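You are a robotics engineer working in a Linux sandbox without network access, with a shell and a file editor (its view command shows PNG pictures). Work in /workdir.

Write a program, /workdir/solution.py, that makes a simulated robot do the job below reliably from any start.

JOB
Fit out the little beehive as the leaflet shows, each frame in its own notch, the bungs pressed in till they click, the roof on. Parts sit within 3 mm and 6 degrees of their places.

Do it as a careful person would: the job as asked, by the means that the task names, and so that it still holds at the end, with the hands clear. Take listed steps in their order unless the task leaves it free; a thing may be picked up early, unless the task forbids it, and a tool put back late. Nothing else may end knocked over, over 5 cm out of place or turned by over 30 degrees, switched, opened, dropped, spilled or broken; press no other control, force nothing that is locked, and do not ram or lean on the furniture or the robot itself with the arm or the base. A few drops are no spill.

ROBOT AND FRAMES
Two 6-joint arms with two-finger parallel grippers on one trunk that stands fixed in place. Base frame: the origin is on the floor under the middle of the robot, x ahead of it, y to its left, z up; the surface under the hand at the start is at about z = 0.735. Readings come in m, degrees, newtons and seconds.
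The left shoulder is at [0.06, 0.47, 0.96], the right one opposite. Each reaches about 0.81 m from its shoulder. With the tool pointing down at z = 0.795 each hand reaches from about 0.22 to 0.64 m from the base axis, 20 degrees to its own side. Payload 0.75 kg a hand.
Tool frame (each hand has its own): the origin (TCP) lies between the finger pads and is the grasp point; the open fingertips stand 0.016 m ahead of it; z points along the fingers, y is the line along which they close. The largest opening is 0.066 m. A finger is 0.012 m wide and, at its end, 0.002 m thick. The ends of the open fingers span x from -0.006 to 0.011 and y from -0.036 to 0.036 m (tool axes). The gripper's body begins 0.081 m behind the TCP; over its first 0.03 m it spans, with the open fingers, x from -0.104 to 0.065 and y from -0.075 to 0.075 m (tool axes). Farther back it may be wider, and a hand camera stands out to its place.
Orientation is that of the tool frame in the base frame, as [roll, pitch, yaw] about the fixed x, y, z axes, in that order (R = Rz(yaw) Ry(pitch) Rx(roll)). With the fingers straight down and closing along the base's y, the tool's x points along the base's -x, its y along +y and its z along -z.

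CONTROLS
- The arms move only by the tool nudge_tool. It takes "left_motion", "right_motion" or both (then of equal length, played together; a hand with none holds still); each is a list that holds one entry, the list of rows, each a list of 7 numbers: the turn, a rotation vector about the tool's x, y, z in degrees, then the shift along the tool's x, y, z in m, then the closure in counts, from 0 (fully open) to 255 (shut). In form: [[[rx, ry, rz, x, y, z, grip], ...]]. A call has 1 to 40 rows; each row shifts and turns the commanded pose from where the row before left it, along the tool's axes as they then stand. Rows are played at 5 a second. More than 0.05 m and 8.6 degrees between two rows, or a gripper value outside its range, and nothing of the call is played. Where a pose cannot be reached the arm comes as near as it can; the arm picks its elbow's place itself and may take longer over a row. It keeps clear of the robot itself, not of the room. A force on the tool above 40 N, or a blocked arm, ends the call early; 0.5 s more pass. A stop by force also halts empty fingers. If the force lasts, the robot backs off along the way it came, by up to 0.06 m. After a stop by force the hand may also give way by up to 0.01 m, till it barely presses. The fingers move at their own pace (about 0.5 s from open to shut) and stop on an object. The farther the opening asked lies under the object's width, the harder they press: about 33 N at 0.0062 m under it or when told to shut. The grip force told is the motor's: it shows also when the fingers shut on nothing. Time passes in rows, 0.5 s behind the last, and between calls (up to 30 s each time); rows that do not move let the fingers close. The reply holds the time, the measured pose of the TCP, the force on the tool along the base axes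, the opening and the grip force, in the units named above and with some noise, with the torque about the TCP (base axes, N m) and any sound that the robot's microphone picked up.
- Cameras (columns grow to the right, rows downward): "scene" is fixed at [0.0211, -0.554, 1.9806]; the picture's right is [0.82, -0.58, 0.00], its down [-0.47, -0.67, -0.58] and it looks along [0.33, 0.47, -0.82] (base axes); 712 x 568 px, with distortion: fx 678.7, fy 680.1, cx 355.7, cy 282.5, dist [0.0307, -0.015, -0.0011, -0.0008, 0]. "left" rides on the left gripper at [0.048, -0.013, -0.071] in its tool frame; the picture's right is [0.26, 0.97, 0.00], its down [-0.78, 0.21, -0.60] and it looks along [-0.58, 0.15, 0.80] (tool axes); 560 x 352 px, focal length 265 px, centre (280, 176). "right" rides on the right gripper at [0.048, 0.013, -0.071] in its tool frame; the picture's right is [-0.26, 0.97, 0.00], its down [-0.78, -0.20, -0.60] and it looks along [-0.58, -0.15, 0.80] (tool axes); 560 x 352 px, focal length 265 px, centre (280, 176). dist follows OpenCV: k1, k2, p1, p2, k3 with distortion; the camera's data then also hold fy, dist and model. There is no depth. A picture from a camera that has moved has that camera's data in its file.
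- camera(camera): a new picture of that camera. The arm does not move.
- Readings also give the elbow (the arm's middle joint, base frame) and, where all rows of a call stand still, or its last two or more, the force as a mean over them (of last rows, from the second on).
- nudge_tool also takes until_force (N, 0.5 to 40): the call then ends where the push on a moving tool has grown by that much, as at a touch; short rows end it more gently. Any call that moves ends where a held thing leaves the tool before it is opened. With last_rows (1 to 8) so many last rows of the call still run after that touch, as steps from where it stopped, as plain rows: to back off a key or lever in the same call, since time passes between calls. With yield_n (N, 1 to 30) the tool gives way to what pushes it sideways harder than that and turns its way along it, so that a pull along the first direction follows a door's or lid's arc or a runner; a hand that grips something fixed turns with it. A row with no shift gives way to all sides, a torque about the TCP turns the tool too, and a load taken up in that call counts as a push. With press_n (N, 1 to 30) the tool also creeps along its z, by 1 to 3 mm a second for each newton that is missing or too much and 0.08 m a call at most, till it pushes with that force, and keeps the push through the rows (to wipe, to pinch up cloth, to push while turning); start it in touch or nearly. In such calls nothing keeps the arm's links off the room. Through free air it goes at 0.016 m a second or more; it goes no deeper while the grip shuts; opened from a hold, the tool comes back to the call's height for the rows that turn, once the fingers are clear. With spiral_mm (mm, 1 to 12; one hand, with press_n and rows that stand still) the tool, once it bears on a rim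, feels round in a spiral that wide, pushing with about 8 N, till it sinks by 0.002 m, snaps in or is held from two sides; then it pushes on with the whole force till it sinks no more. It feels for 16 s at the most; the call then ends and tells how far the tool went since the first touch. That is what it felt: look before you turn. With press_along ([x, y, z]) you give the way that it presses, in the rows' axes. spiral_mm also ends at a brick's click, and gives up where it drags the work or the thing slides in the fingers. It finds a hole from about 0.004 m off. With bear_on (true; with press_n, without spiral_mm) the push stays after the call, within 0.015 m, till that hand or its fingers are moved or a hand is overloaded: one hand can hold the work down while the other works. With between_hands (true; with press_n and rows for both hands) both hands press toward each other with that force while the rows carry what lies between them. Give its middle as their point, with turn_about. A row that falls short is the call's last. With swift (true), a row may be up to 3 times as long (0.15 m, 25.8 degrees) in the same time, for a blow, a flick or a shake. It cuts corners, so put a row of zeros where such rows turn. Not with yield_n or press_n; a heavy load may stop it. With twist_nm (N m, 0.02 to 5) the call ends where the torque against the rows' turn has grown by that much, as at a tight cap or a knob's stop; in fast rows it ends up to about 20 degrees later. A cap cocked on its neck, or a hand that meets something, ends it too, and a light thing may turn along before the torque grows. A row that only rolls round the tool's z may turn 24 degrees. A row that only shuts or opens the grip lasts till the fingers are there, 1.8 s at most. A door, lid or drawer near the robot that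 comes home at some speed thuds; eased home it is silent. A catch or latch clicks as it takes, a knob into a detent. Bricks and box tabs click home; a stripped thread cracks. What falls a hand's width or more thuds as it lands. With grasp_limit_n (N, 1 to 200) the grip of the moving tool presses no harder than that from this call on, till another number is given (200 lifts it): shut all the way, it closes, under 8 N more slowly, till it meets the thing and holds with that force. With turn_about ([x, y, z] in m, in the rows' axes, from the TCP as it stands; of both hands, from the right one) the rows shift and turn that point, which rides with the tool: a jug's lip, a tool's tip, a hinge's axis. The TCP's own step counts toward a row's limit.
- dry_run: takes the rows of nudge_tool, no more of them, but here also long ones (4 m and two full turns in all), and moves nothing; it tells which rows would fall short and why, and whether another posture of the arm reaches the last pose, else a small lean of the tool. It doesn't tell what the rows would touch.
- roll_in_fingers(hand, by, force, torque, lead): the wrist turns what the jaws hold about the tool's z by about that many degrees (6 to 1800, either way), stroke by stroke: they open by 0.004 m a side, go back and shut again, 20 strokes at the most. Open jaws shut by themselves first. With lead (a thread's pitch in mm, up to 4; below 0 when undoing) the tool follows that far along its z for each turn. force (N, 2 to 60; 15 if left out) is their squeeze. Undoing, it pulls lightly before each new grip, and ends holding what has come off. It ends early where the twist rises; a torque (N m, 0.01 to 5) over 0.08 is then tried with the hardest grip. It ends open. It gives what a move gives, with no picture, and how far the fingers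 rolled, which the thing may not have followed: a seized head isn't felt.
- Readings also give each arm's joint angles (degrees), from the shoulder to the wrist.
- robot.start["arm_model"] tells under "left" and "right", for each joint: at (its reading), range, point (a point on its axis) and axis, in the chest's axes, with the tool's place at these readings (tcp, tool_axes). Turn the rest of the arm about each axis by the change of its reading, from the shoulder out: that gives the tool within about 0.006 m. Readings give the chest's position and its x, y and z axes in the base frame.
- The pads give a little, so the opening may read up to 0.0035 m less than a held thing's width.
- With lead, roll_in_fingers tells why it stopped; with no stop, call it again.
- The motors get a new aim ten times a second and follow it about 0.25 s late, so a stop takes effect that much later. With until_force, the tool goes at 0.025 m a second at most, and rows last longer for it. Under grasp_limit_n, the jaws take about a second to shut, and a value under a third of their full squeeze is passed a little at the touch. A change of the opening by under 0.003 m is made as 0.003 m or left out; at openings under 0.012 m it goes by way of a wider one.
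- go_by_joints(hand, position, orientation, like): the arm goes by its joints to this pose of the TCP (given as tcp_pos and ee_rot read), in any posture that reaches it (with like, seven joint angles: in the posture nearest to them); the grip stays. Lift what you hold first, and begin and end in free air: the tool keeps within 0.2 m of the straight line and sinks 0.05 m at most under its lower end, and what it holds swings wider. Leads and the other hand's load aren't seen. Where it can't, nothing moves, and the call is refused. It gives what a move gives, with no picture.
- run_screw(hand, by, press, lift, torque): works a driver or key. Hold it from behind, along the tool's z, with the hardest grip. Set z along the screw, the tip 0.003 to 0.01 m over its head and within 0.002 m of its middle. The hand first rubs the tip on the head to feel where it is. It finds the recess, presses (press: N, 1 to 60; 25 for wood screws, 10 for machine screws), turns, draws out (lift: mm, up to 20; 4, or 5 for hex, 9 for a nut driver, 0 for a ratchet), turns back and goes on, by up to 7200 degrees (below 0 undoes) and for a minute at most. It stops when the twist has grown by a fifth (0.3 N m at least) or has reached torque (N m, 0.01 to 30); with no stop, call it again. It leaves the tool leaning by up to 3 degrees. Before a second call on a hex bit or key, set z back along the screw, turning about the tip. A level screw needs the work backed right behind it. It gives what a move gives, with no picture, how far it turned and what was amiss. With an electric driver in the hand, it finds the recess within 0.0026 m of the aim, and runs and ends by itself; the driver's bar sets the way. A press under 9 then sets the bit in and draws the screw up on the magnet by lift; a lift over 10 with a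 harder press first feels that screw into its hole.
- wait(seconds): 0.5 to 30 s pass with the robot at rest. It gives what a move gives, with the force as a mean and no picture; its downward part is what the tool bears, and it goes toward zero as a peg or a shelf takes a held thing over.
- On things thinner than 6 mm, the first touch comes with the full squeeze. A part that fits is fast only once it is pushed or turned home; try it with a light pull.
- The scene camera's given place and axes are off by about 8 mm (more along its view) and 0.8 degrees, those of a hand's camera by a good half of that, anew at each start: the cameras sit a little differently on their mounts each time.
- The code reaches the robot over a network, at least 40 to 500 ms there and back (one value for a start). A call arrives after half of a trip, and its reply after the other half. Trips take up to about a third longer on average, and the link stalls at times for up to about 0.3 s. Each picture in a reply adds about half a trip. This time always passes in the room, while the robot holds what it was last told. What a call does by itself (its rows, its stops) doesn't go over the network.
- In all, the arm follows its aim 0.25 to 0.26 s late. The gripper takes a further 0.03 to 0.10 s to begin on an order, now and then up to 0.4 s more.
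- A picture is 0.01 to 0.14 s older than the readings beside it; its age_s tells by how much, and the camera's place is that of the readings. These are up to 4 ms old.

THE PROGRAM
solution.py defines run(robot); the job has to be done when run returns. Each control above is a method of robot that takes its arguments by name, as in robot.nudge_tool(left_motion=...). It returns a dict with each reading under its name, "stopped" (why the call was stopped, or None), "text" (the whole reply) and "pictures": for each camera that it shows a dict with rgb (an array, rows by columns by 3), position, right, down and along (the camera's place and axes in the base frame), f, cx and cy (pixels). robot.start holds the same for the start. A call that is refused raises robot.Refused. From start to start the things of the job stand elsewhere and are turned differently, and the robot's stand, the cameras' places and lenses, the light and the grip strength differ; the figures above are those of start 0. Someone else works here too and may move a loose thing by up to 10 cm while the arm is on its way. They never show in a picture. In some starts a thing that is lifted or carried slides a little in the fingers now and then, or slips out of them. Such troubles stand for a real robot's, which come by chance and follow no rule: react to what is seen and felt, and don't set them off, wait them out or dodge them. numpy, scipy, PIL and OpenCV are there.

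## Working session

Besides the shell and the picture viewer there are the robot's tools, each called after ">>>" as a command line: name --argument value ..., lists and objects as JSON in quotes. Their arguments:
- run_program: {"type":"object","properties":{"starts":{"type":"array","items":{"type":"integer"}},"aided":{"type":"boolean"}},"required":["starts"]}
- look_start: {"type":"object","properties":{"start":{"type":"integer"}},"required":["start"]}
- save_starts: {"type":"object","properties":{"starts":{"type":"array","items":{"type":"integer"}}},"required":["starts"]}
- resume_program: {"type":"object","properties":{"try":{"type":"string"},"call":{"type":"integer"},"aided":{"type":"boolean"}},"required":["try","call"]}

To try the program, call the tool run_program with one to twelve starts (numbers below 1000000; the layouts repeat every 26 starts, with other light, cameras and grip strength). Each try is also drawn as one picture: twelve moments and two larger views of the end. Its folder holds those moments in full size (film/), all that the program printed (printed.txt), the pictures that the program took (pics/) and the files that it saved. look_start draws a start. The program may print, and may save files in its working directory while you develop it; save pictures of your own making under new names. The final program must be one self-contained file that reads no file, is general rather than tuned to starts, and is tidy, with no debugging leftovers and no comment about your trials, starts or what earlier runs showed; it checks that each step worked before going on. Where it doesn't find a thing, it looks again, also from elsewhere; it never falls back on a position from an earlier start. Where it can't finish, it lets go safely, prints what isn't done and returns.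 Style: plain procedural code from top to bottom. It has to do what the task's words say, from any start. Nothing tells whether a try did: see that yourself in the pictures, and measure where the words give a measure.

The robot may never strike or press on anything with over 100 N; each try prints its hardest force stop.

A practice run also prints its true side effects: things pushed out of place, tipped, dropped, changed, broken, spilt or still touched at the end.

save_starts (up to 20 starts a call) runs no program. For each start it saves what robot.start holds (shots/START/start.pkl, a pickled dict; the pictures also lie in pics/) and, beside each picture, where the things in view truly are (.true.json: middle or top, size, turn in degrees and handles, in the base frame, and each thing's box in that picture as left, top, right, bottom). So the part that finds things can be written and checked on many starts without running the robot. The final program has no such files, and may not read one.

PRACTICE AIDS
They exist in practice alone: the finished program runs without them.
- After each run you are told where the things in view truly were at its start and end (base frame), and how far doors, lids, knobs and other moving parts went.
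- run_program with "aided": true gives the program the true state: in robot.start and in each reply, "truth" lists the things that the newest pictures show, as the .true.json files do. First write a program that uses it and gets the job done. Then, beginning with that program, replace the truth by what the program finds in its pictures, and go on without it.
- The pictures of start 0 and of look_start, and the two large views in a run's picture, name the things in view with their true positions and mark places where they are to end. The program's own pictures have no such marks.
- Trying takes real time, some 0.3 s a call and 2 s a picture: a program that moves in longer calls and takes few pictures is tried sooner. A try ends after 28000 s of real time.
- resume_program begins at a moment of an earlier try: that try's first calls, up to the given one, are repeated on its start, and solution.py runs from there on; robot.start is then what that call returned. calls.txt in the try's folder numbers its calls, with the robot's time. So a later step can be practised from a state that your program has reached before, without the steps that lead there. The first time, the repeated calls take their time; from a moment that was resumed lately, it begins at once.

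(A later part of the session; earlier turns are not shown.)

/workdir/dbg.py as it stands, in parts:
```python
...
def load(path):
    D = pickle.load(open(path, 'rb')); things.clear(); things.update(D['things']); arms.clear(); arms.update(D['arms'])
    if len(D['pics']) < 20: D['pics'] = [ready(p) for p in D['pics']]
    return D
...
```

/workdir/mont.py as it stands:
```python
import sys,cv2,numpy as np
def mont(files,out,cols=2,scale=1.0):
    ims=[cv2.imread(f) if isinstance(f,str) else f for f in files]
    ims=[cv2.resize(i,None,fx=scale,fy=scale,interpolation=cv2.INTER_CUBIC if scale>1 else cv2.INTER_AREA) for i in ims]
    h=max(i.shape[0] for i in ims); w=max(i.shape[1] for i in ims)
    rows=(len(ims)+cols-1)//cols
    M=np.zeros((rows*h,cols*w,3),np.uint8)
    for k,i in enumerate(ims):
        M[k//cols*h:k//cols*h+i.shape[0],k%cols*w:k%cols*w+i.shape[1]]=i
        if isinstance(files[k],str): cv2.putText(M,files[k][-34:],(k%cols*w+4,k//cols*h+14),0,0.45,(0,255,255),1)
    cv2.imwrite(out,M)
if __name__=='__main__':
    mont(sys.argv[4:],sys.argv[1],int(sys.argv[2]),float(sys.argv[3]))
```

>>> run_program --starts '[204,205,206,207,208,209,190,191,192,193,194,195]' --aided false

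```text
start 204: the program ran to its end; ended at 1651 s after 901 calls; force stops 0; side effects: none; picture: runs/058_start204/film.png
truly, at the start (base frame, m): mating hive box middle [0.526, 0.015, 0.802], turned -90.0 degrees; honey frame middle [0.633, 0.358, 0.785], turned -90.0 degrees; foundation frame middle [0.633, 0.202, 0.785], turned -90.0 degrees; brood frame middle [0.633, 0.41, 0.785], turned -90.0 degrees; foundation frame middle [0.633, 0.254, 0.785], turned -90.0 degrees; honey frame middle [0.633, 0.306, 0.785], turned -90.0 degrees; queen excluder middle [0.455, -0.17, 0.787], turned -90.0 degrees; frame feeder middle [0.455, -0.235, 0.786], turned -90.0 degrees; landing board middle [0.346, -0.408, 0.745], turned -89.0 degrees; entrance block middle [0.483, -0.439, 0.763], turned 82.0 degrees; crown board middle [0.416, 0.314, 0.759], turned 97.0 degrees; hive roof middle [0.623, -0.282, 0.773], turned -90.0 degrees; feed hole bung middle [0.357, -0.134, 0.746], turned -177.0 degrees; feed hole bung middle [0.425, -0.3, 0.755], turned -90.0 degrees
truly, at the end (base frame, m): mating hive box middle [0.525, 0.016, 0.802], turned -90.0 degrees; landing board middle [0.449, 0.016, 0.766], turned -91.0 degrees; entrance block middle [0.482, 0.016, 0.788], turned -90.0 degrees; hive roof middle [0.554, 0.015, 0.884], turned -91.0 degrees
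The hive is fitted out.

start 205: the program ran to its end; ended at 1868 s after 972 calls; force stops 0; side effects: none; picture: runs/058_start205/film.png
truly, at the start (base frame, m): mating hive box middle [0.526, -0.085, 0.802], turned -90.0 degrees; honey frame middle [0.633, 0.258, 0.785], turned -90.0 degrees; foundation frame middle [0.633, 0.102, 0.785], turned -90.0 degrees; brood frame middle [0.633, 0.31, 0.785], turned -90.0 degrees; foundation frame middle [0.633, 0.154, 0.785], turned -90.0 degrees; honey frame middle [0.633, 0.206, 0.785], turned -90.0 degrees; queen excluder middle [0.455, -0.27, 0.787], turned -90.0 degrees; frame feeder middle [0.455, -0.335, 0.786], turned -90.0 degrees; landing board middle [0.34, -0.528, 0.745], turned -80.0 degrees; entrance block middle [0.478, -0.401, 0.766], turned 142.0 degrees; crown board middle [0.414, 0.288, 0.756], turned 35.0 degrees; hive roof middle [0.623, -0.382, 0.773], turned -90.0 degrees; feed hole bung middle [0.4, -0.211, 0.755], turned -82.0 degrees; feed hole bung middle [0.425, -0.4, 0.755], turned -90.0 degrees; hive parts board middle [0.545, -0.085, 0.745], turned -90.0 degrees
truly, at the end (base frame, m): mating hive box middle [0.526, -0.084, 0.802], turned -90.0 degrees; landing board middle [0.45, -0.084, 0.766], turned -90.0 degrees; entrance block middle [0.482, -0.084, 0.788], turned 91.0 degrees; hive roof middle [0.555, -0.083, 0.884], turned -89.0 degrees
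Trying again: the left arm was stopped on its way.
The frame 3 slipped out of the fingers.
Trying again: the crown board is no longer there.
The hive is fitted out.

start 206: the program ran to its end; ended at 1773 s after 861 calls; force stops 0; side effects: none; picture: runs/058_start206/film.png
truly, at the start (base frame, m): mating hive box middle [0.526, 0.015, 0.802], turned -90.0 degrees; honey frame middle [0.633, 0.358, 0.785], turned -90.0 degrees; foundation frame middle [0.633, 0.202, 0.785], turned -90.0 degrees; brood frame middle [0.633, 0.41, 0.785], turned -90.0 degrees; foundation frame middle [0.633, 0.254, 0.785], turned -90.0 degrees; honey frame middle [0.633, 0.306, 0.785], turned -90.0 degrees; queen excluder middle [0.455, -0.17, 0.787], turned -90.0 degrees; frame feeder middle [0.455, -0.235, 0.786], turned -90.0 degrees; landing board middle [0.408, -0.421, 0.754], turned -122.0 degrees; entrance block middle [0.5, -0.298, 0.766], turned 113.0 degrees; crown board middle [0.441, 0.403, 0.757], turned -103.0 degrees; hive roof middle [0.617, -0.331, 0.773], turned 90.0 degrees; feed hole bung middle [0.359, -0.135, 0.746], turned -57.0 degrees; feed hole bung middle [0.42, -0.285, 0.755], turned -117.0 degrees; hive parts board middle [0.545, 0.015, 0.745], turned -90.0 degrees
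truly, at the end (base frame, m): mating hive box middle [0.526, 0.017, 0.802], turned -90.0 degrees; landing board middle [0.45, 0.017, 0.766], turned -90.0 degrees; entrance block middle [0.483, 0.017, 0.788], turned -90.0 degrees; hive roof middle [0.557, 0.017, 0.884], turned 90.0 degrees
The hive is fitted out.

start 207: the program ran to its end; ended at 2056 s after 903 calls; force stops 0; side effects: none; picture: runs/058_start207/film.png
truly, at the start (base frame, m): mating hive box middle [0.526, 0.015, 0.802], turned -90.0 degrees; honey frame middle [0.633, 0.358, 0.785], turned -90.0 degrees; foundation frame middle [0.633, 0.202, 0.785], turned -90.0 degrees; brood frame middle [0.633, 0.41, 0.785], turned -90.0 degrees; foundation frame middle [0.633, 0.254, 0.785], turned -90.0 degrees; honey frame middle [0.633, 0.306, 0.785], turned -90.0 degrees; queen excluder middle [0.455, -0.17, 0.787], turned -90.0 degrees; frame feeder middle [0.455, -0.235, 0.786], turned -90.0 degrees; landing board middle [0.311, -0.399, 0.745], turned 176.0 degrees; entrance block middle [0.474, -0.384, 0.766], turned 75.0 degrees; crown board middle [0.412, 0.368, 0.757], turned -78.0 degrees; hive roof middle [0.684, -0.295, 0.773], turned -2.0 degrees; feed hole bung middle [0.485, -0.3, 0.755], turned -90.0 degrees; feed hole bung middle [0.425, -0.3, 0.755], turned -90.0 degrees; hive parts board middle [0.545, 0.015, 0.745], turned -90.0 degrees
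truly, at the end (base frame, m): mating hive box middle [0.526, 0.015, 0.802], turned -90.0 degrees; landing board middle [0.45, 0.015, 0.766], turned -90.0 degrees; entrance block middle [0.483, 0.015, 0.788], turned 90.0 degrees; hive roof middle [0.556, 0.017, 0.884], turned 90.0 degrees
The hive is fitted out.

start 208: the program ran to its end; ended at 1875 s after 1016 calls; force stops 0; side effects: none; picture: runs/058_start208/film.png
truly, at the start (base frame, m): mating hive box middle [0.522, 0.114, 0.802], turned -90.0 degrees; honey frame middle [0.628, 0.458, 0.785], turned -90.0 degrees; foundation frame middle [0.628, 0.302, 0.785], turned -90.0 degrees; brood frame middle [0.628, 0.51, 0.785], turned -90.0 degrees; foundation frame middle [0.628, 0.354, 0.785], turned -90.0 degrees; honey frame middle [0.628, 0.406, 0.785], turned -90.0 degrees; queen excluder middle [0.451, -0.071, 0.787], turned -90.0 degrees; frame feeder middle [0.451, -0.136, 0.786], turned -90.0 degrees; landing board middle [0.383, -0.294, 0.754], turned -90.0 degrees; entrance block middle [0.443, -0.337, 0.747], turned -48.0 degrees; crown board middle [0.419, 0.438, 0.759], turned 44.0 degrees; hive roof middle [0.619, -0.182, 0.773], turned -90.0 degrees; feed hole bung middle [0.497, -0.242, 0.755], turned -135.0 degrees; feed hole bung middle [0.421, -0.201, 0.755], turned -90.0 degrees; hive parts board middle [0.541, 0.114, 0.745], turned -90.0 degrees
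truly, at the end (base frame, m): mating hive box middle [0.524, 0.115, 0.802], turned -89.0 degrees; landing board middle [0.447, 0.114, 0.766], turned -89.0 degrees; entrance block middle [0.48, 0.114, 0.788], turned -90.0 degrees; hive roof middle [0.553, 0.114, 0.884], turned 91.0 degrees
The hive is fitted out.

start 209: the program ran to its end; ended at 1986 s after 1046 calls; force stops 0; side effects: none; picture: runs/058_start209/film.png
truly, at the start (base frame, m): mating hive box middle [0.526, 0.065, 0.802], turned -90.0 degrees; honey frame middle [0.633, 0.408, 0.785], turned -90.0 degrees; foundation frame middle [0.633, 0.252, 0.785], turned -90.0 degrees; brood frame middle [0.633, 0.46, 0.785], turned -90.0 degrees; foundation frame middle [0.633, 0.304, 0.785], turned -90.0 degrees; honey frame middle [0.633, 0.356, 0.785], turned -90.0 degrees; queen excluder middle [0.455, -0.12, 0.787], turned -90.0 degrees; frame feeder middle [0.455, -0.185, 0.786], turned -90.0 degrees; landing board middle [0.42, -0.31, 0.754], turned -90.0 degrees; entrance block middle [0.49, -0.32, 0.766], turned -90.0 degrees; crown board middle [0.403, 0.314, 0.756], turned -15.0 degrees; hive roof middle [0.673, -0.271, 0.773], turned 2.0 degrees; feed hole bung middle [0.485, -0.25, 0.755], turned -90.0 degrees; feed hole bung middle [0.425, -0.25, 0.755], turned -90.0 degrees
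truly, at the end (base frame, m): mating hive box middle [0.527, 0.069, 0.802], turned -90.0 degrees; landing board middle [0.45, 0.07, 0.766], turned -90.0 degrees; entrance block middle [0.484, 0.068, 0.788], turned 90.0 degrees; hive roof middle [0.556, 0.069, 0.884], turned 90.0 degrees
The hive is fitted out.

start 190: the program ran to its end; ended at 2065 s after 918 calls; force stops 0; side effects: none; picture: runs/058_start190/film.png
truly, at the start (base frame, m): mating hive box middle [0.526, 0.015, 0.802], turned -90.0 degrees; honey frame middle [0.633, 0.358, 0.785], turned -90.0 degrees; foundation frame middle [0.633, 0.202, 0.785], turned -90.0 degrees; brood frame middle [0.633, 0.41, 0.785], turned -90.0 degrees; foundation frame middle [0.633, 0.254, 0.785], turned -90.0 degrees; honey frame middle [0.633, 0.306, 0.785], turned -90.0 degrees; queen excluder middle [0.455, -0.17, 0.787], turned -90.0 degrees; frame feeder middle [0.455, -0.235, 0.786], turned -90.0 degrees; landing board middle [0.351, -0.377, 0.75], turned -51.0 degrees; entrance block middle [0.475, -0.464, 0.741], turned 1.0 degrees; crown board middle [0.418, 0.309, 0.759], turned 108.0 degrees; hive roof middle [0.623, -0.282, 0.773], turned -90.0 degrees; feed hole bung middle [0.485, -0.3, 0.755], turned -90.0 degrees; feed hole bung middle [0.442, -0.345, 0.755], turned -84.0 degrees; hive parts board middle [0.545, 0.015, 0.745], turned -90.0 degrees
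truly, at the end (base frame, m): mating hive box middle [0.527, 0.016, 0.802], turned -90.0 degrees; landing board middle [0.451, 0.015, 0.766], turned -89.0 degrees; entrance block middle [0.483, 0.016, 0.788], turned 91.0 degrees; hive roof middle [0.556, 0.016, 0.884], turned -89.0 degrees
The hive is fitted out.

start 191: the program ran to its end; ended at 1689 s after 903 calls; force stops 0; side effects: none; picture: runs/058_start191/film.png
truly, at the start (base frame, m): mating hive box middle [0.517, 0.006, 0.802], turned -90.0 degrees; honey frame middle [0.626, 0.348, 0.785], turned -90.0 degrees; foundation frame middle [0.625, 0.192, 0.785], turned -90.0 degrees; brood frame middle [0.626, 0.4, 0.785], turned -90.0 degrees; foundation frame middle [0.625, 0.244, 0.785], turned -90.0 degrees; honey frame middle [0.626, 0.296, 0.785], turned -90.0 degrees; queen excluder middle [0.445, -0.179, 0.787], turned -90.0 degrees; frame feeder middle [0.445, -0.244, 0.786], turned -90.0 degrees; landing board middle [0.37, -0.424, 0.754], turned 155.0 degrees; entrance block middle [0.479, -0.379, 0.766], turned -90.0 degrees; crown board middle [0.398, 0.269, 0.756], turned -5.0 degrees; hive roof middle [0.613, -0.292, 0.773], turned -90.0 degrees; feed hole bung middle [0.474, -0.309, 0.755], turned -90.0 degrees; feed hole bung middle [0.414, -0.309, 0.755], turned -90.0 degrees; hive parts board middle [0.536, 0.006, 0.745], turned -90.0 degrees
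truly, at the end (base frame, m): mating hive box middle [0.517, 0.006, 0.802], turned -90.0 degrees; landing board middle [0.442, 0.007, 0.766], turned -90.0 degrees; entrance block middle [0.474, 0.007, 0.788], turned 90.0 degrees; hive roof middle [0.547, 0.005, 0.884], turned -90.0 degrees
The hive is fitted out.

start 192: the program ran to its end; ended at 1808 s after 915 calls; force stops 0; side effects: none; picture: runs/058_start192/film.png
truly, at the start (base frame, m): mating hive box middle [0.526, 0.015, 0.802], turned -90.0 degrees; honey frame middle [0.633, 0.358, 0.785], turned -90.0 degrees; foundation frame middle [0.633, 0.202, 0.785], turned -90.0 degrees; brood frame middle [0.633, 0.41, 0.785], turned -90.0 degrees; foundation frame middle [0.633, 0.254, 0.785], turned -90.0 degrees; honey frame middle [0.633, 0.306, 0.785], turned -90.0 degrees; queen excluder middle [0.455, -0.17, 0.787], turned -90.0 degrees; frame feeder middle [0.229, -0.349, 0.777], turned -129.0 degrees; landing board middle [0.419, -0.314, 0.754], turned 81.0 degrees; entrance block middle [0.502, -0.413, 0.766], turned -108.0 degrees; crown board middle [0.416, 0.273, 0.756], turned 18.0 degrees; hive roof middle [0.623, -0.282, 0.773], turned -90.0 degrees; feed hole bung middle [0.503, -0.216, 0.755], turned -41.0 degrees; feed hole bung middle [0.387, -0.413, 0.755], turned -141.0 degrees
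truly, at the end (base frame, m): mating hive box middle [0.526, 0.015, 0.802], turned -90.0 degrees; landing board middle [0.451, 0.016, 0.766], turned -90.0 degrees; entrance block middle [0.482, 0.016, 0.788], turned -90.0 degrees; hive roof middle [0.556, 0.015, 0.884], turned -90.0 degrees
The hive is fitted out.

start 193: the program ran to its end; ended at 2002 s after 938 calls; force stops 0; side effects: none; picture: runs/058_start193/film.png
truly, at the start (base frame, m): mating hive box middle [0.526, 0.015, 0.802], turned -90.0 degrees; honey frame middle [0.633, 0.358, 0.785], turned -90.0 degrees; foundation frame middle [0.633, 0.202, 0.785], turned -90.0 degrees; brood frame middle [0.633, 0.41, 0.785], turned -90.0 degrees; foundation frame middle [0.633, 0.254, 0.785], turned -90.0 degrees; honey frame middle [0.633, 0.306, 0.785], turned -90.0 degrees; queen excluder middle [0.455, -0.17, 0.787], turned -90.0 degrees; frame feeder middle [0.433, -0.219, 0.786], turned -86.0 degrees; landing board middle [0.433, -0.43, 0.753], turned -101.0 degrees; entrance block middle [0.418, -0.143, 0.766], turned -10.0 degrees; crown board middle [0.414, 0.308, 0.759], turned 63.0 degrees; hive roof middle [0.623, -0.282, 0.773], turned -90.0 degrees; feed hole bung middle [0.498, -0.314, 0.755], turned -55.0 degrees; feed hole bung middle [0.295, -0.408, 0.746], turned 128.0 degrees
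truly, at the end (base frame, m): mating hive box middle [0.525, 0.015, 0.802], turned -90.0 degrees; landing board middle [0.449, 0.015, 0.766], turned -89.0 degrees; entrance block middle [0.482, 0.015, 0.788], turned 90.0 degrees; hive roof middle [0.554, 0.015, 0.884], turned -90.0 degrees
The hive is fitted out.

start 194: the program ran to its end; ended at 1742 s after 911 calls; force stops 0; side effects: none; picture: runs/058_start194/film.png
truly, at the start (base frame, m): mating hive box middle [0.526, 0.015, 0.802], turned -90.0 degrees; honey frame middle [0.633, 0.358, 0.785], turned -90.0 degrees; foundation frame middle [0.633, 0.202, 0.785], turned -90.0 degrees; brood frame middle [0.633, 0.41, 0.785], turned -90.0 degrees; foundation frame middle [0.633, 0.254, 0.785], turned -90.0 degrees; honey frame middle [0.633, 0.306, 0.785], turned -90.0 degrees; queen excluder middle [0.455, -0.17, 0.787], turned -90.0 degrees; frame feeder middle [0.455, -0.235, 0.786], turned -90.0 degrees; landing board middle [0.32, -0.396, 0.745], turned -36.0 degrees; entrance block middle [0.478, -0.426, 0.763], turned 90.0 degrees; crown board middle [0.399, 0.372, 0.756], turned -38.0 degrees; hive roof middle [0.62, -0.363, 0.773], turned 85.0 degrees; feed hole bung middle [0.485, -0.3, 0.755], turned -90.0 degrees; feed hole bung middle [0.425, -0.3, 0.755], turned -90.0 degrees
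truly, at the end (base frame, m): mating hive box middle [0.526, 0.015, 0.802], turned -90.0 degrees; landing board middle [0.45, 0.016, 0.766], turned -89.0 degrees; entrance block middle [0.483, 0.016, 0.788], turned -90.0 degrees; hive roof middle [0.555, 0.016, 0.884], turned 91.0 degrees
The hive is fitted out.

start 195: the program ran to its end; ended at 1969 s after 1055 calls; force stops 0; side effects: none; picture: runs/058_start195/film.png
truly, at the start (base frame, m): mating hive box middle [0.513, -0.062, 0.802], turned -91.0 degrees; honey frame middle [0.625, 0.28, 0.785], turned -91.0 degrees; foundation frame middle [0.623, 0.124, 0.785], turned -91.0 degrees; brood frame middle [0.626, 0.332, 0.785], turned -91.0 degrees; foundation frame middle [0.624, 0.176, 0.785], turned -91.0 degrees; honey frame middle [0.624, 0.228, 0.785], turned -91.0 degrees; queen excluder middle [0.439, -0.246, 0.787], turned -91.0 degrees; frame feeder middle [0.439, -0.311, 0.786], turned -91.0 degrees; landing board middle [0.398, -0.509, 0.753], turned 43.0 degrees; entrance block middle [0.376, -0.204, 0.766], turned 172.0 degrees; crown board middle [0.435, 0.231, 0.759], turned 97.0 degrees; hive roof middle [0.606, -0.36, 0.773], turned -91.0 degrees; feed hole bung middle [0.46, -0.401, 0.755], turned 44.0 degrees; feed hole bung middle [0.408, -0.402, 0.755], turned -66.0 degrees; hive parts board middle [0.532, -0.062, 0.745], turned -91.0 degrees
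truly, at the end (base frame, m): mating hive box middle [0.51, -0.061, 0.802], turned -92.0 degrees; landing board middle [0.434, -0.058, 0.766], turned -91.0 degrees; entrance block middle [0.467, -0.06, 0.788], turned -92.0 degrees; hive roof middle [0.54, -0.061, 0.884], turned -91.0 degrees
Trying again: the first bung is no longer there.
The hive is fitted out.
```

```bash
cd /workdir; cat > t102.py <<'E'
import numpy as np
np.set_printoptions(precision=1,suppress=True)
D={204:[(525,16,-90),(449,16),(482,16),(554,15)],205:[(526,-84,-90),(450,-84),(482,-84),(555,-83)],206:[(526,17,-90),(450,17),(483,17),(557,17)],207:[(526,15,-90),(450,15),(483,15),(556,17)],208:[(524,115,-89),(447,114),(480,114),(553,114)],209:[(527,69,-90),(450,70),(484,68),(556,69)],190:[(527,16,-90),(451,15),(483,16),(556,16)],191:[(517,6,-90),(442,7),(474,7),(547,5)],192:[(526,15,-90),(451,16),(482,16),(556,15)],193:[(525,15,-90),(449,15),(482,15),(554,15)],194:[(526,15,-90),(450,16),(483,16),(555,16)],195:[(510,-61,-92),(434,-58),(467,-60),(540,-61)]}
for s,(h,*ps) in D.items():
    a=np.radians(h[2]+90); R=np.array([[np.cos(a),np.sin(a)],[-np.sin(a),np.cos(a)]])
    print(s,['%.1f'%np.linalg.norm(np.r_[R@(np.array(p)-h[:2])-[29.1+x,0],z]) for p,x,z in zip(ps,(-105,-72.55,0),(.4,0,1))])
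E
python t102.py; ls runs/058_start204/film; cat pm.py
```

```text
204 ['0.4', '0.4', '1.4']
205 ['0.4', '0.6', '1.4']
206 ['0.4', '0.4', '2.1']
207 ['0.4', '0.4', '2.4']
208 ['1.2', '0.6', '1.8']
209 ['1.5', '1.1', '1.0']
190 ['1.1', '0.6', '1.0']
191 ['1.4', '1.1', '1.7']
192 ['1.4', '1.1', '1.3']
193 ['0.4', '0.4', '1.0']
194 ['1.1', '1.1', '1.4']
195 ['0.6', '0.7', '1.7']
00_0s.png
01_46s.png
02_103s.png
03_166s.png
04_280s.png
05_406s.png
06_522s.png
07_747s.png
08_1018s.png
09_1260s.png
10_1476s.png
11_1651s.png
# montage of a run's own pictures by call number: pm.py RUN first last out [cols scale]
import sys,glob,os,cv2,numpy as np
from mont import mont
d=sys.argv[1]
cams=[l.split() for l in open(d+'/calls.txt') if 'camera' in l]
pics=sorted(glob.glob(d+'/pics/*.png'),key=lambda f:int(os.path.basename(f).split('_')[0]))
pics=pics[len(pics)-len(cams):]
ims=[]
for c,p in zip(cams,pics):
    if int(sys.argv[2])<=int(c[0])<=int(sys.argv[3]):
        i=cv2.imread(p); cv2.putText(i,'call %s t %s %s'%(c[0],c[1],os.path.basename(p)),(4,16),0,0.55,(0,255,255),2); ims.append(i)
print(len(cams),len(pics),len(ims))
mont(ims,sys.argv[4],int(sys.argv[5]) if len(sys.argv)>5 else 3,float(sys.argv[6]) if len(sys.argv)>6 else 1)
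```

View /workdir/runs/058_start205/film.png

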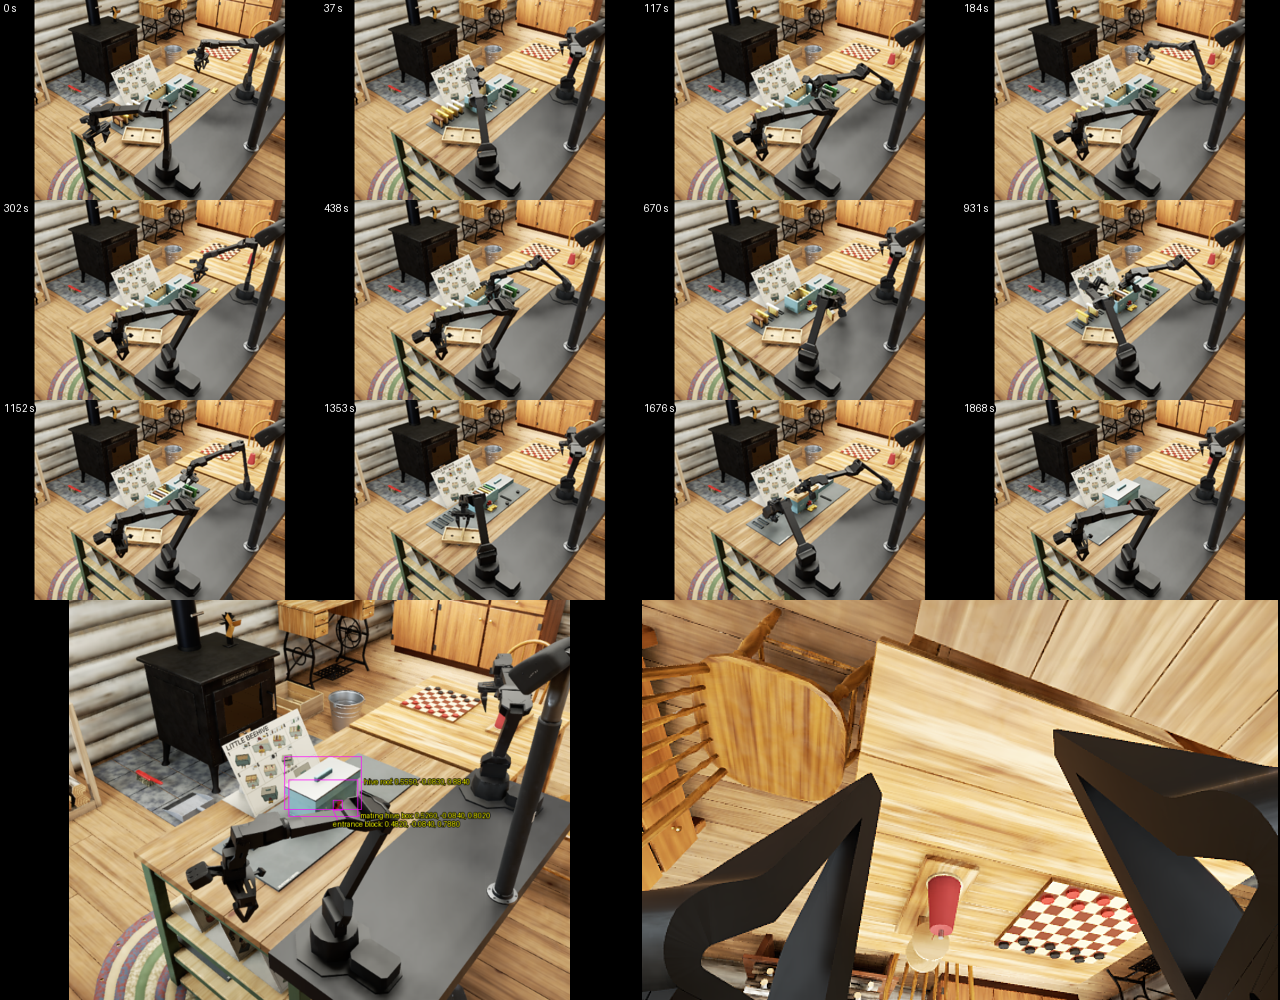

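```bash
cd /workdir && cat > t103.py <<'E'
import glob,json,cv2,numpy as np,os,sys
HY={204:15,205:-85,206:15,207:15,208:114,209:65,190:15,191:6,192:15,193:15,194:15,195:-62}
A,B=[],[]
for s,hy in HY.items():
    best=(0,None); seq=[]
    for f in sorted(glob.glob('runs/058_start%d/pics/*t.png'%s),key=lambda f:int(os.path.basename(f).split('_')[0])):
        j=json.load(open(f[:-3]+'json')); R=np.array([j['right'],j['down'],j['along']])
        P=(np.array([[.555+x,hy/1000+y,.86] for x,y in((-.05,-.11),(.05,-.11),(.05,.11),(-.05,.11))])-j['position'])@R.T
        if P[:,2].min()<.03: continue
        uv=P[:,:2]/P[:,2:]*j['f']+[j['cx'],j['cy']]
        if (uv<-15).any() or (uv>[575,367]).any(): continue
        im=cv2.imread(f); h=cv2.cvtColor(im,cv2.COLOR_BGR2HSV); m=np.zeros(im.shape[:2],np.uint8); cv2.fillConvexPoly(m,uv.astype(np.int32),1)
        g=((h[...,0]>45)&(h[...,0]<80)&(h[...,1]>90)&(m>0)).sum(); dark=((h[...,2]<60)&(m>0)).sum()/m.sum()
        y=((h[...,0]>20)&(h[...,0]<34)&(h[...,1]>110)&(m>0)).sum()
        q=np.float32([[430,220],[430,80],[90,80],[90,220]])
        w=cv2.warpPerspective(im,cv2.getPerspectiveTransform(uv.astype(np.float32),q),(520,300)); cv2.putText(w,'%d %s'%(s,os.path.basename(f)),(4,16),0,.55,(0,0,255),2)
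        seq.append((g,y,dark,m.sum(),w))
    k=max(range(len(seq)),key=lambda i:min(seq[i][0],600)*min(seq[i][1],600)*(1-seq[i][2])**4)
    A.append(seq[k][4]); 
    later=seq[k+1:]; B.append([x[4] for x in later])
cv2.imwrite('v/a.png',np.vstack([np.hstack(A[i:i+3]) for i in range(0,12,3)]))
E
python t103.py
```

```text
(no output)
```

View /workdir/v/a.png

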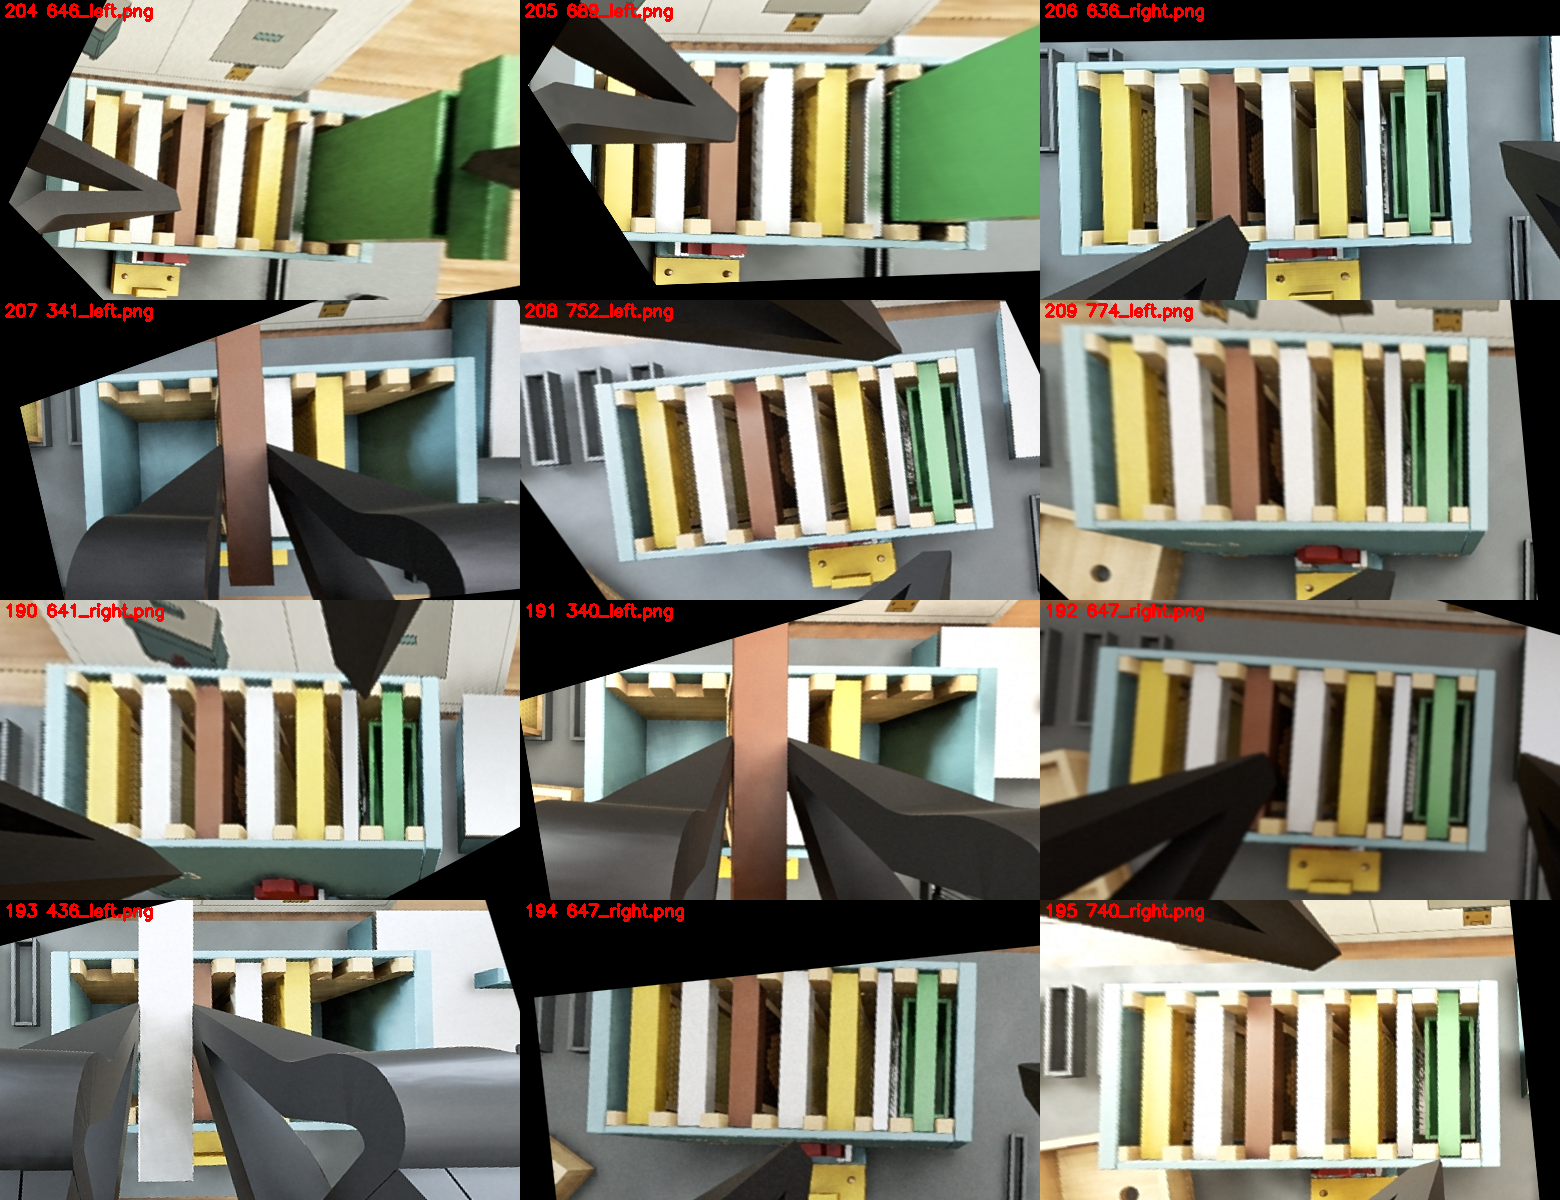

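```bash
cd /workdir && cat > t104.py <<'E'
import glob,json,cv2,numpy as np,os,sys
HY={204:15,205:-85,206:15,207:15,208:114,209:65,190:15,191:6,192:15,193:15,194:15,195:-62}
A,B=[],[]
def lab(im,s,f):
    im=cv2.resize(im,(400,252),interpolation=cv2.INTER_AREA); cv2.putText(im,'%d %s'%(s,os.path.basename(f)),(4,16),0,.55,(0,0,255),2); return im
for s,hy in HY.items():
    F=sorted(glob.glob('runs/058_start%d/pics/*t.png'%s),key=lambda f:int(os.path.basename(f).split('_')[0]))
    G=[]
    for f in F:
        h=cv2.cvtColor(cv2.imread(f),cv2.COLOR_BGR2HSV); G.append(((h[...,0]>45)&(h[...,0]<75)&(h[...,1]>80)&(h[...,2]>80)).sum())
    G=np.array(G); k=np.flatnonzero(G>0.5*G.max())[-1]
    num=lambda f:int(os.path.basename(f).split('_')[0])
    k=next(i for i in range(k,len(F)) if num(F[i])>num(F[k])+3)
    if s in (204,205,207,191,193): A.append(lab(cv2.imread(F[k]),s,F[k]))
    gap=np.flatnonzero(np.diff([num(f) for f in F])>40)[-1]
    pairs=[i for i in range(gap+1,len(F)) if num(F[i])-num(F[i-1])<=2 and F[i][-8:]!=F[i-1][-8:]]
    B.append(lab(cv2.imread(F[pairs[0]]),s,F[pairs[0]]))
A+=[0*A[0]]*3; A+=B
cv2.imwrite('v/a.png',np.vstack([np.hstack(A[i:i+4]) for i in range(0,20,4)]))
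E
python t104.py
```

```text
(no output)
```

View /workdir/v/a.png

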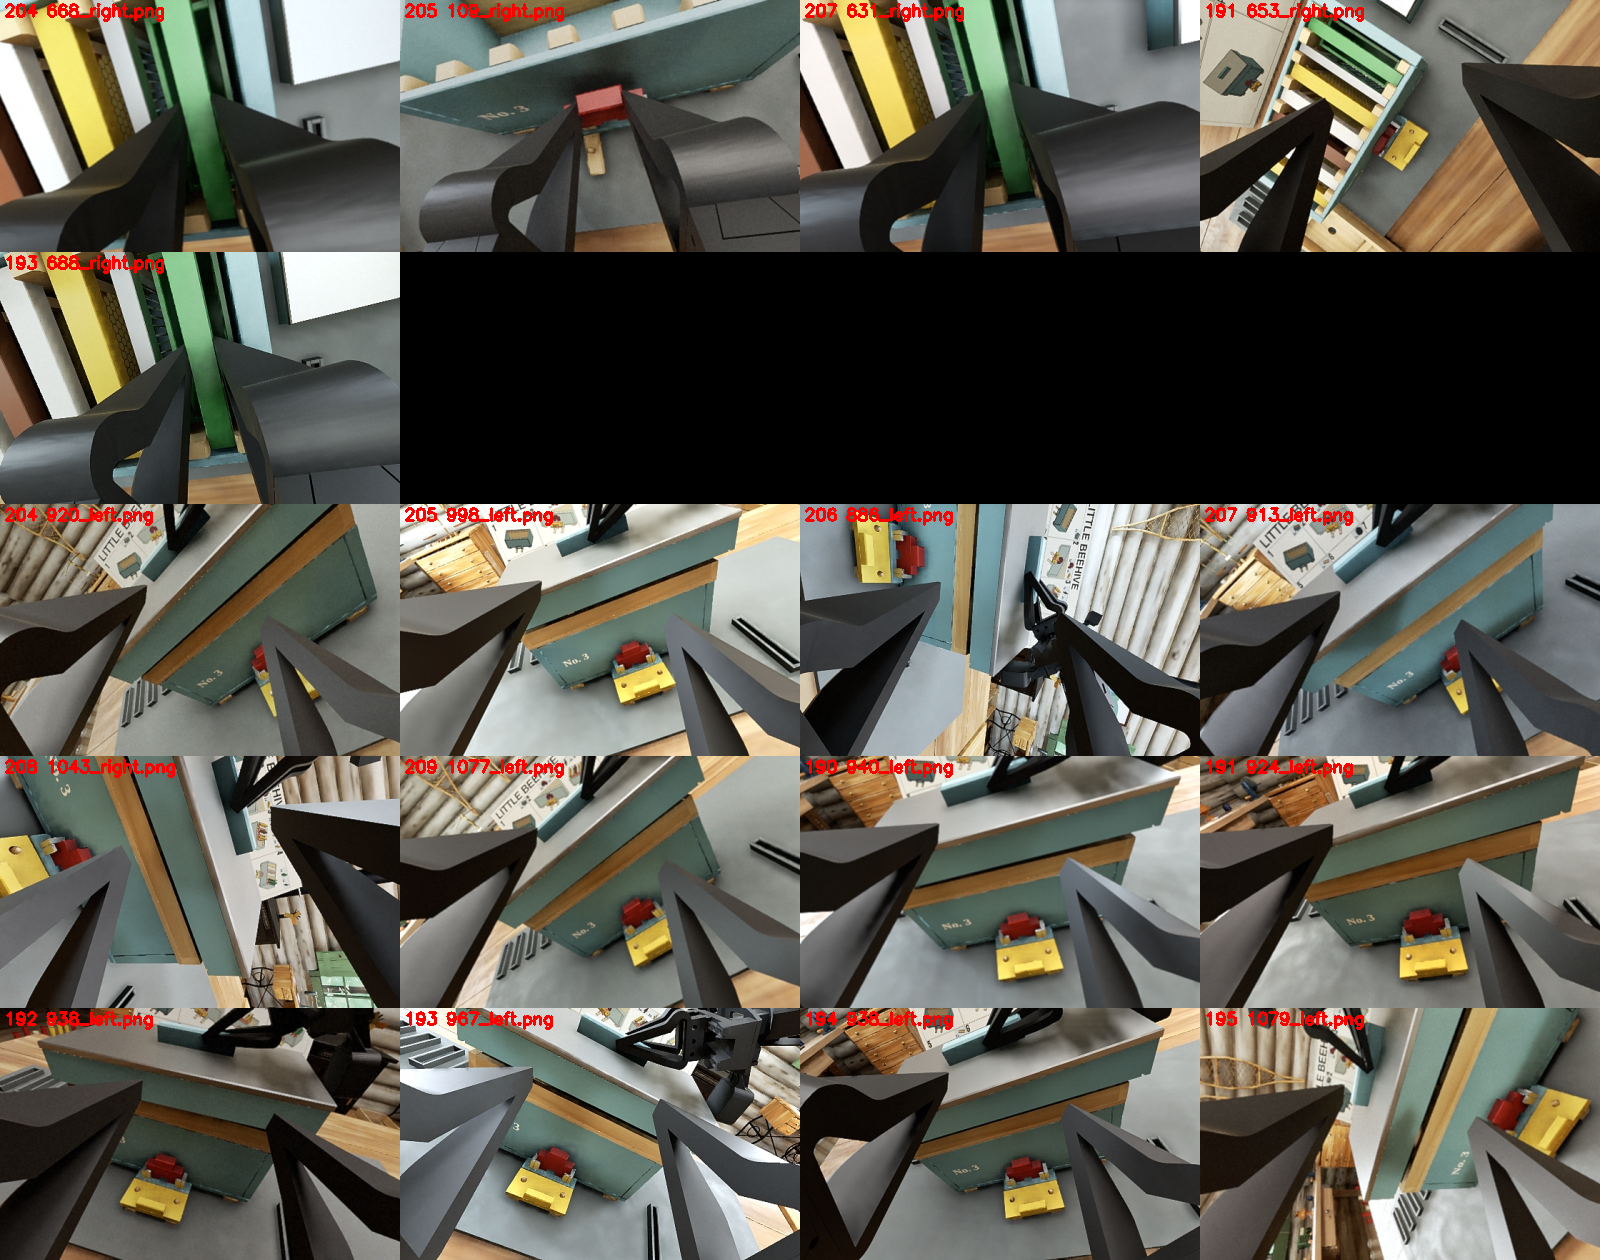

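```bash
cd /workdir && cat > t105.py <<'E'
import glob,json,cv2,numpy as np,os,sys
A,B=[],[]
num=lambda f:int(os.path.basename(f).split('_')[0])
def lab(f,s):
    im=cv2.resize(cv2.imread(f),(400,252),interpolation=cv2.INTER_AREA); cv2.putText(im,'%d %s'%(s,os.path.basename(f)),(4,16),0,.55,(0,0,255),2); return im
for s in (204,205,206,207,208,209,190,191,192,193,194,195):
    F=sorted(glob.glob('runs/058_start%d/pics/*t.png'%s),key=num); N=[num(f) for f in F]
    a={204:668,205:700,207:631,193:688}.get(s)
    if a: A.append(lab(F[next(i for i in range(1,len(F)-1) if N[i]>a and N[i]-N[i-1]>2 and N[i+1]-N[i]>2)],s))
    B.append(lab(F[np.flatnonzero(np.diff(N)>40)[-1]],s))
A+=B
cv2.imwrite('v/a.png',np.vstack([np.hstack(A[i:i+4]) for i in range(0,16,4)]))
E
python t105.py
```

```text
(no output)
```

View /workdir/v/a.png

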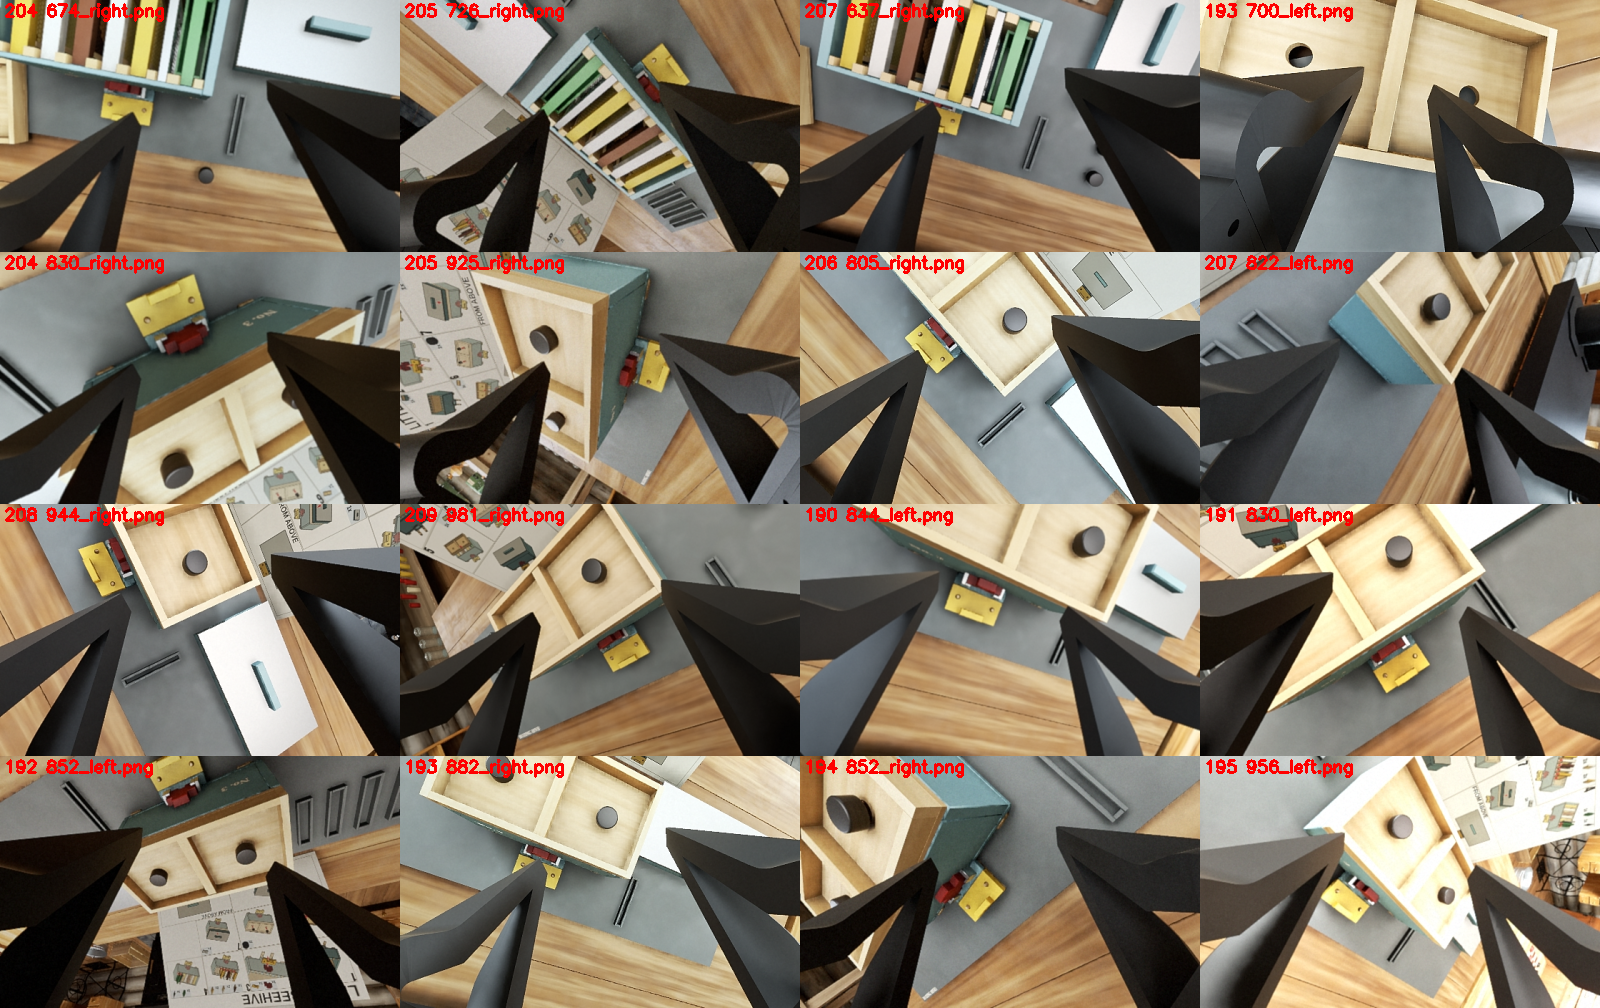

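```bash
cd /workdir && ls runs/058_start193/pics/69*.png; cp $(ls runs/058_start193/pics/69[1-9]*.png | head -1) v/a.png; cmp solution.py runs/058_start193/solution.py && echo same; cat runs/058*/printed.txt | sort | uniq -c
```

```text
runs/058_start193/pics/694_right.png
runs/058_start193/pics/696_right.png
same
      1 The frame 3 slipped out of the fingers.
     12 The hive is fitted out.
      1 Trying again: the crown board is no longer there.
      1 Trying again: the first bung is no longer there.
      1 Trying again: the left arm was stopped on its way.
```

View /workdir/v/a.png

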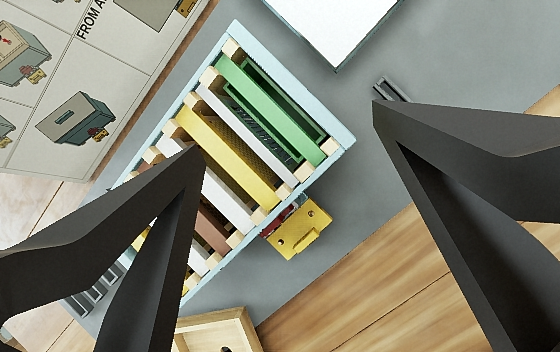

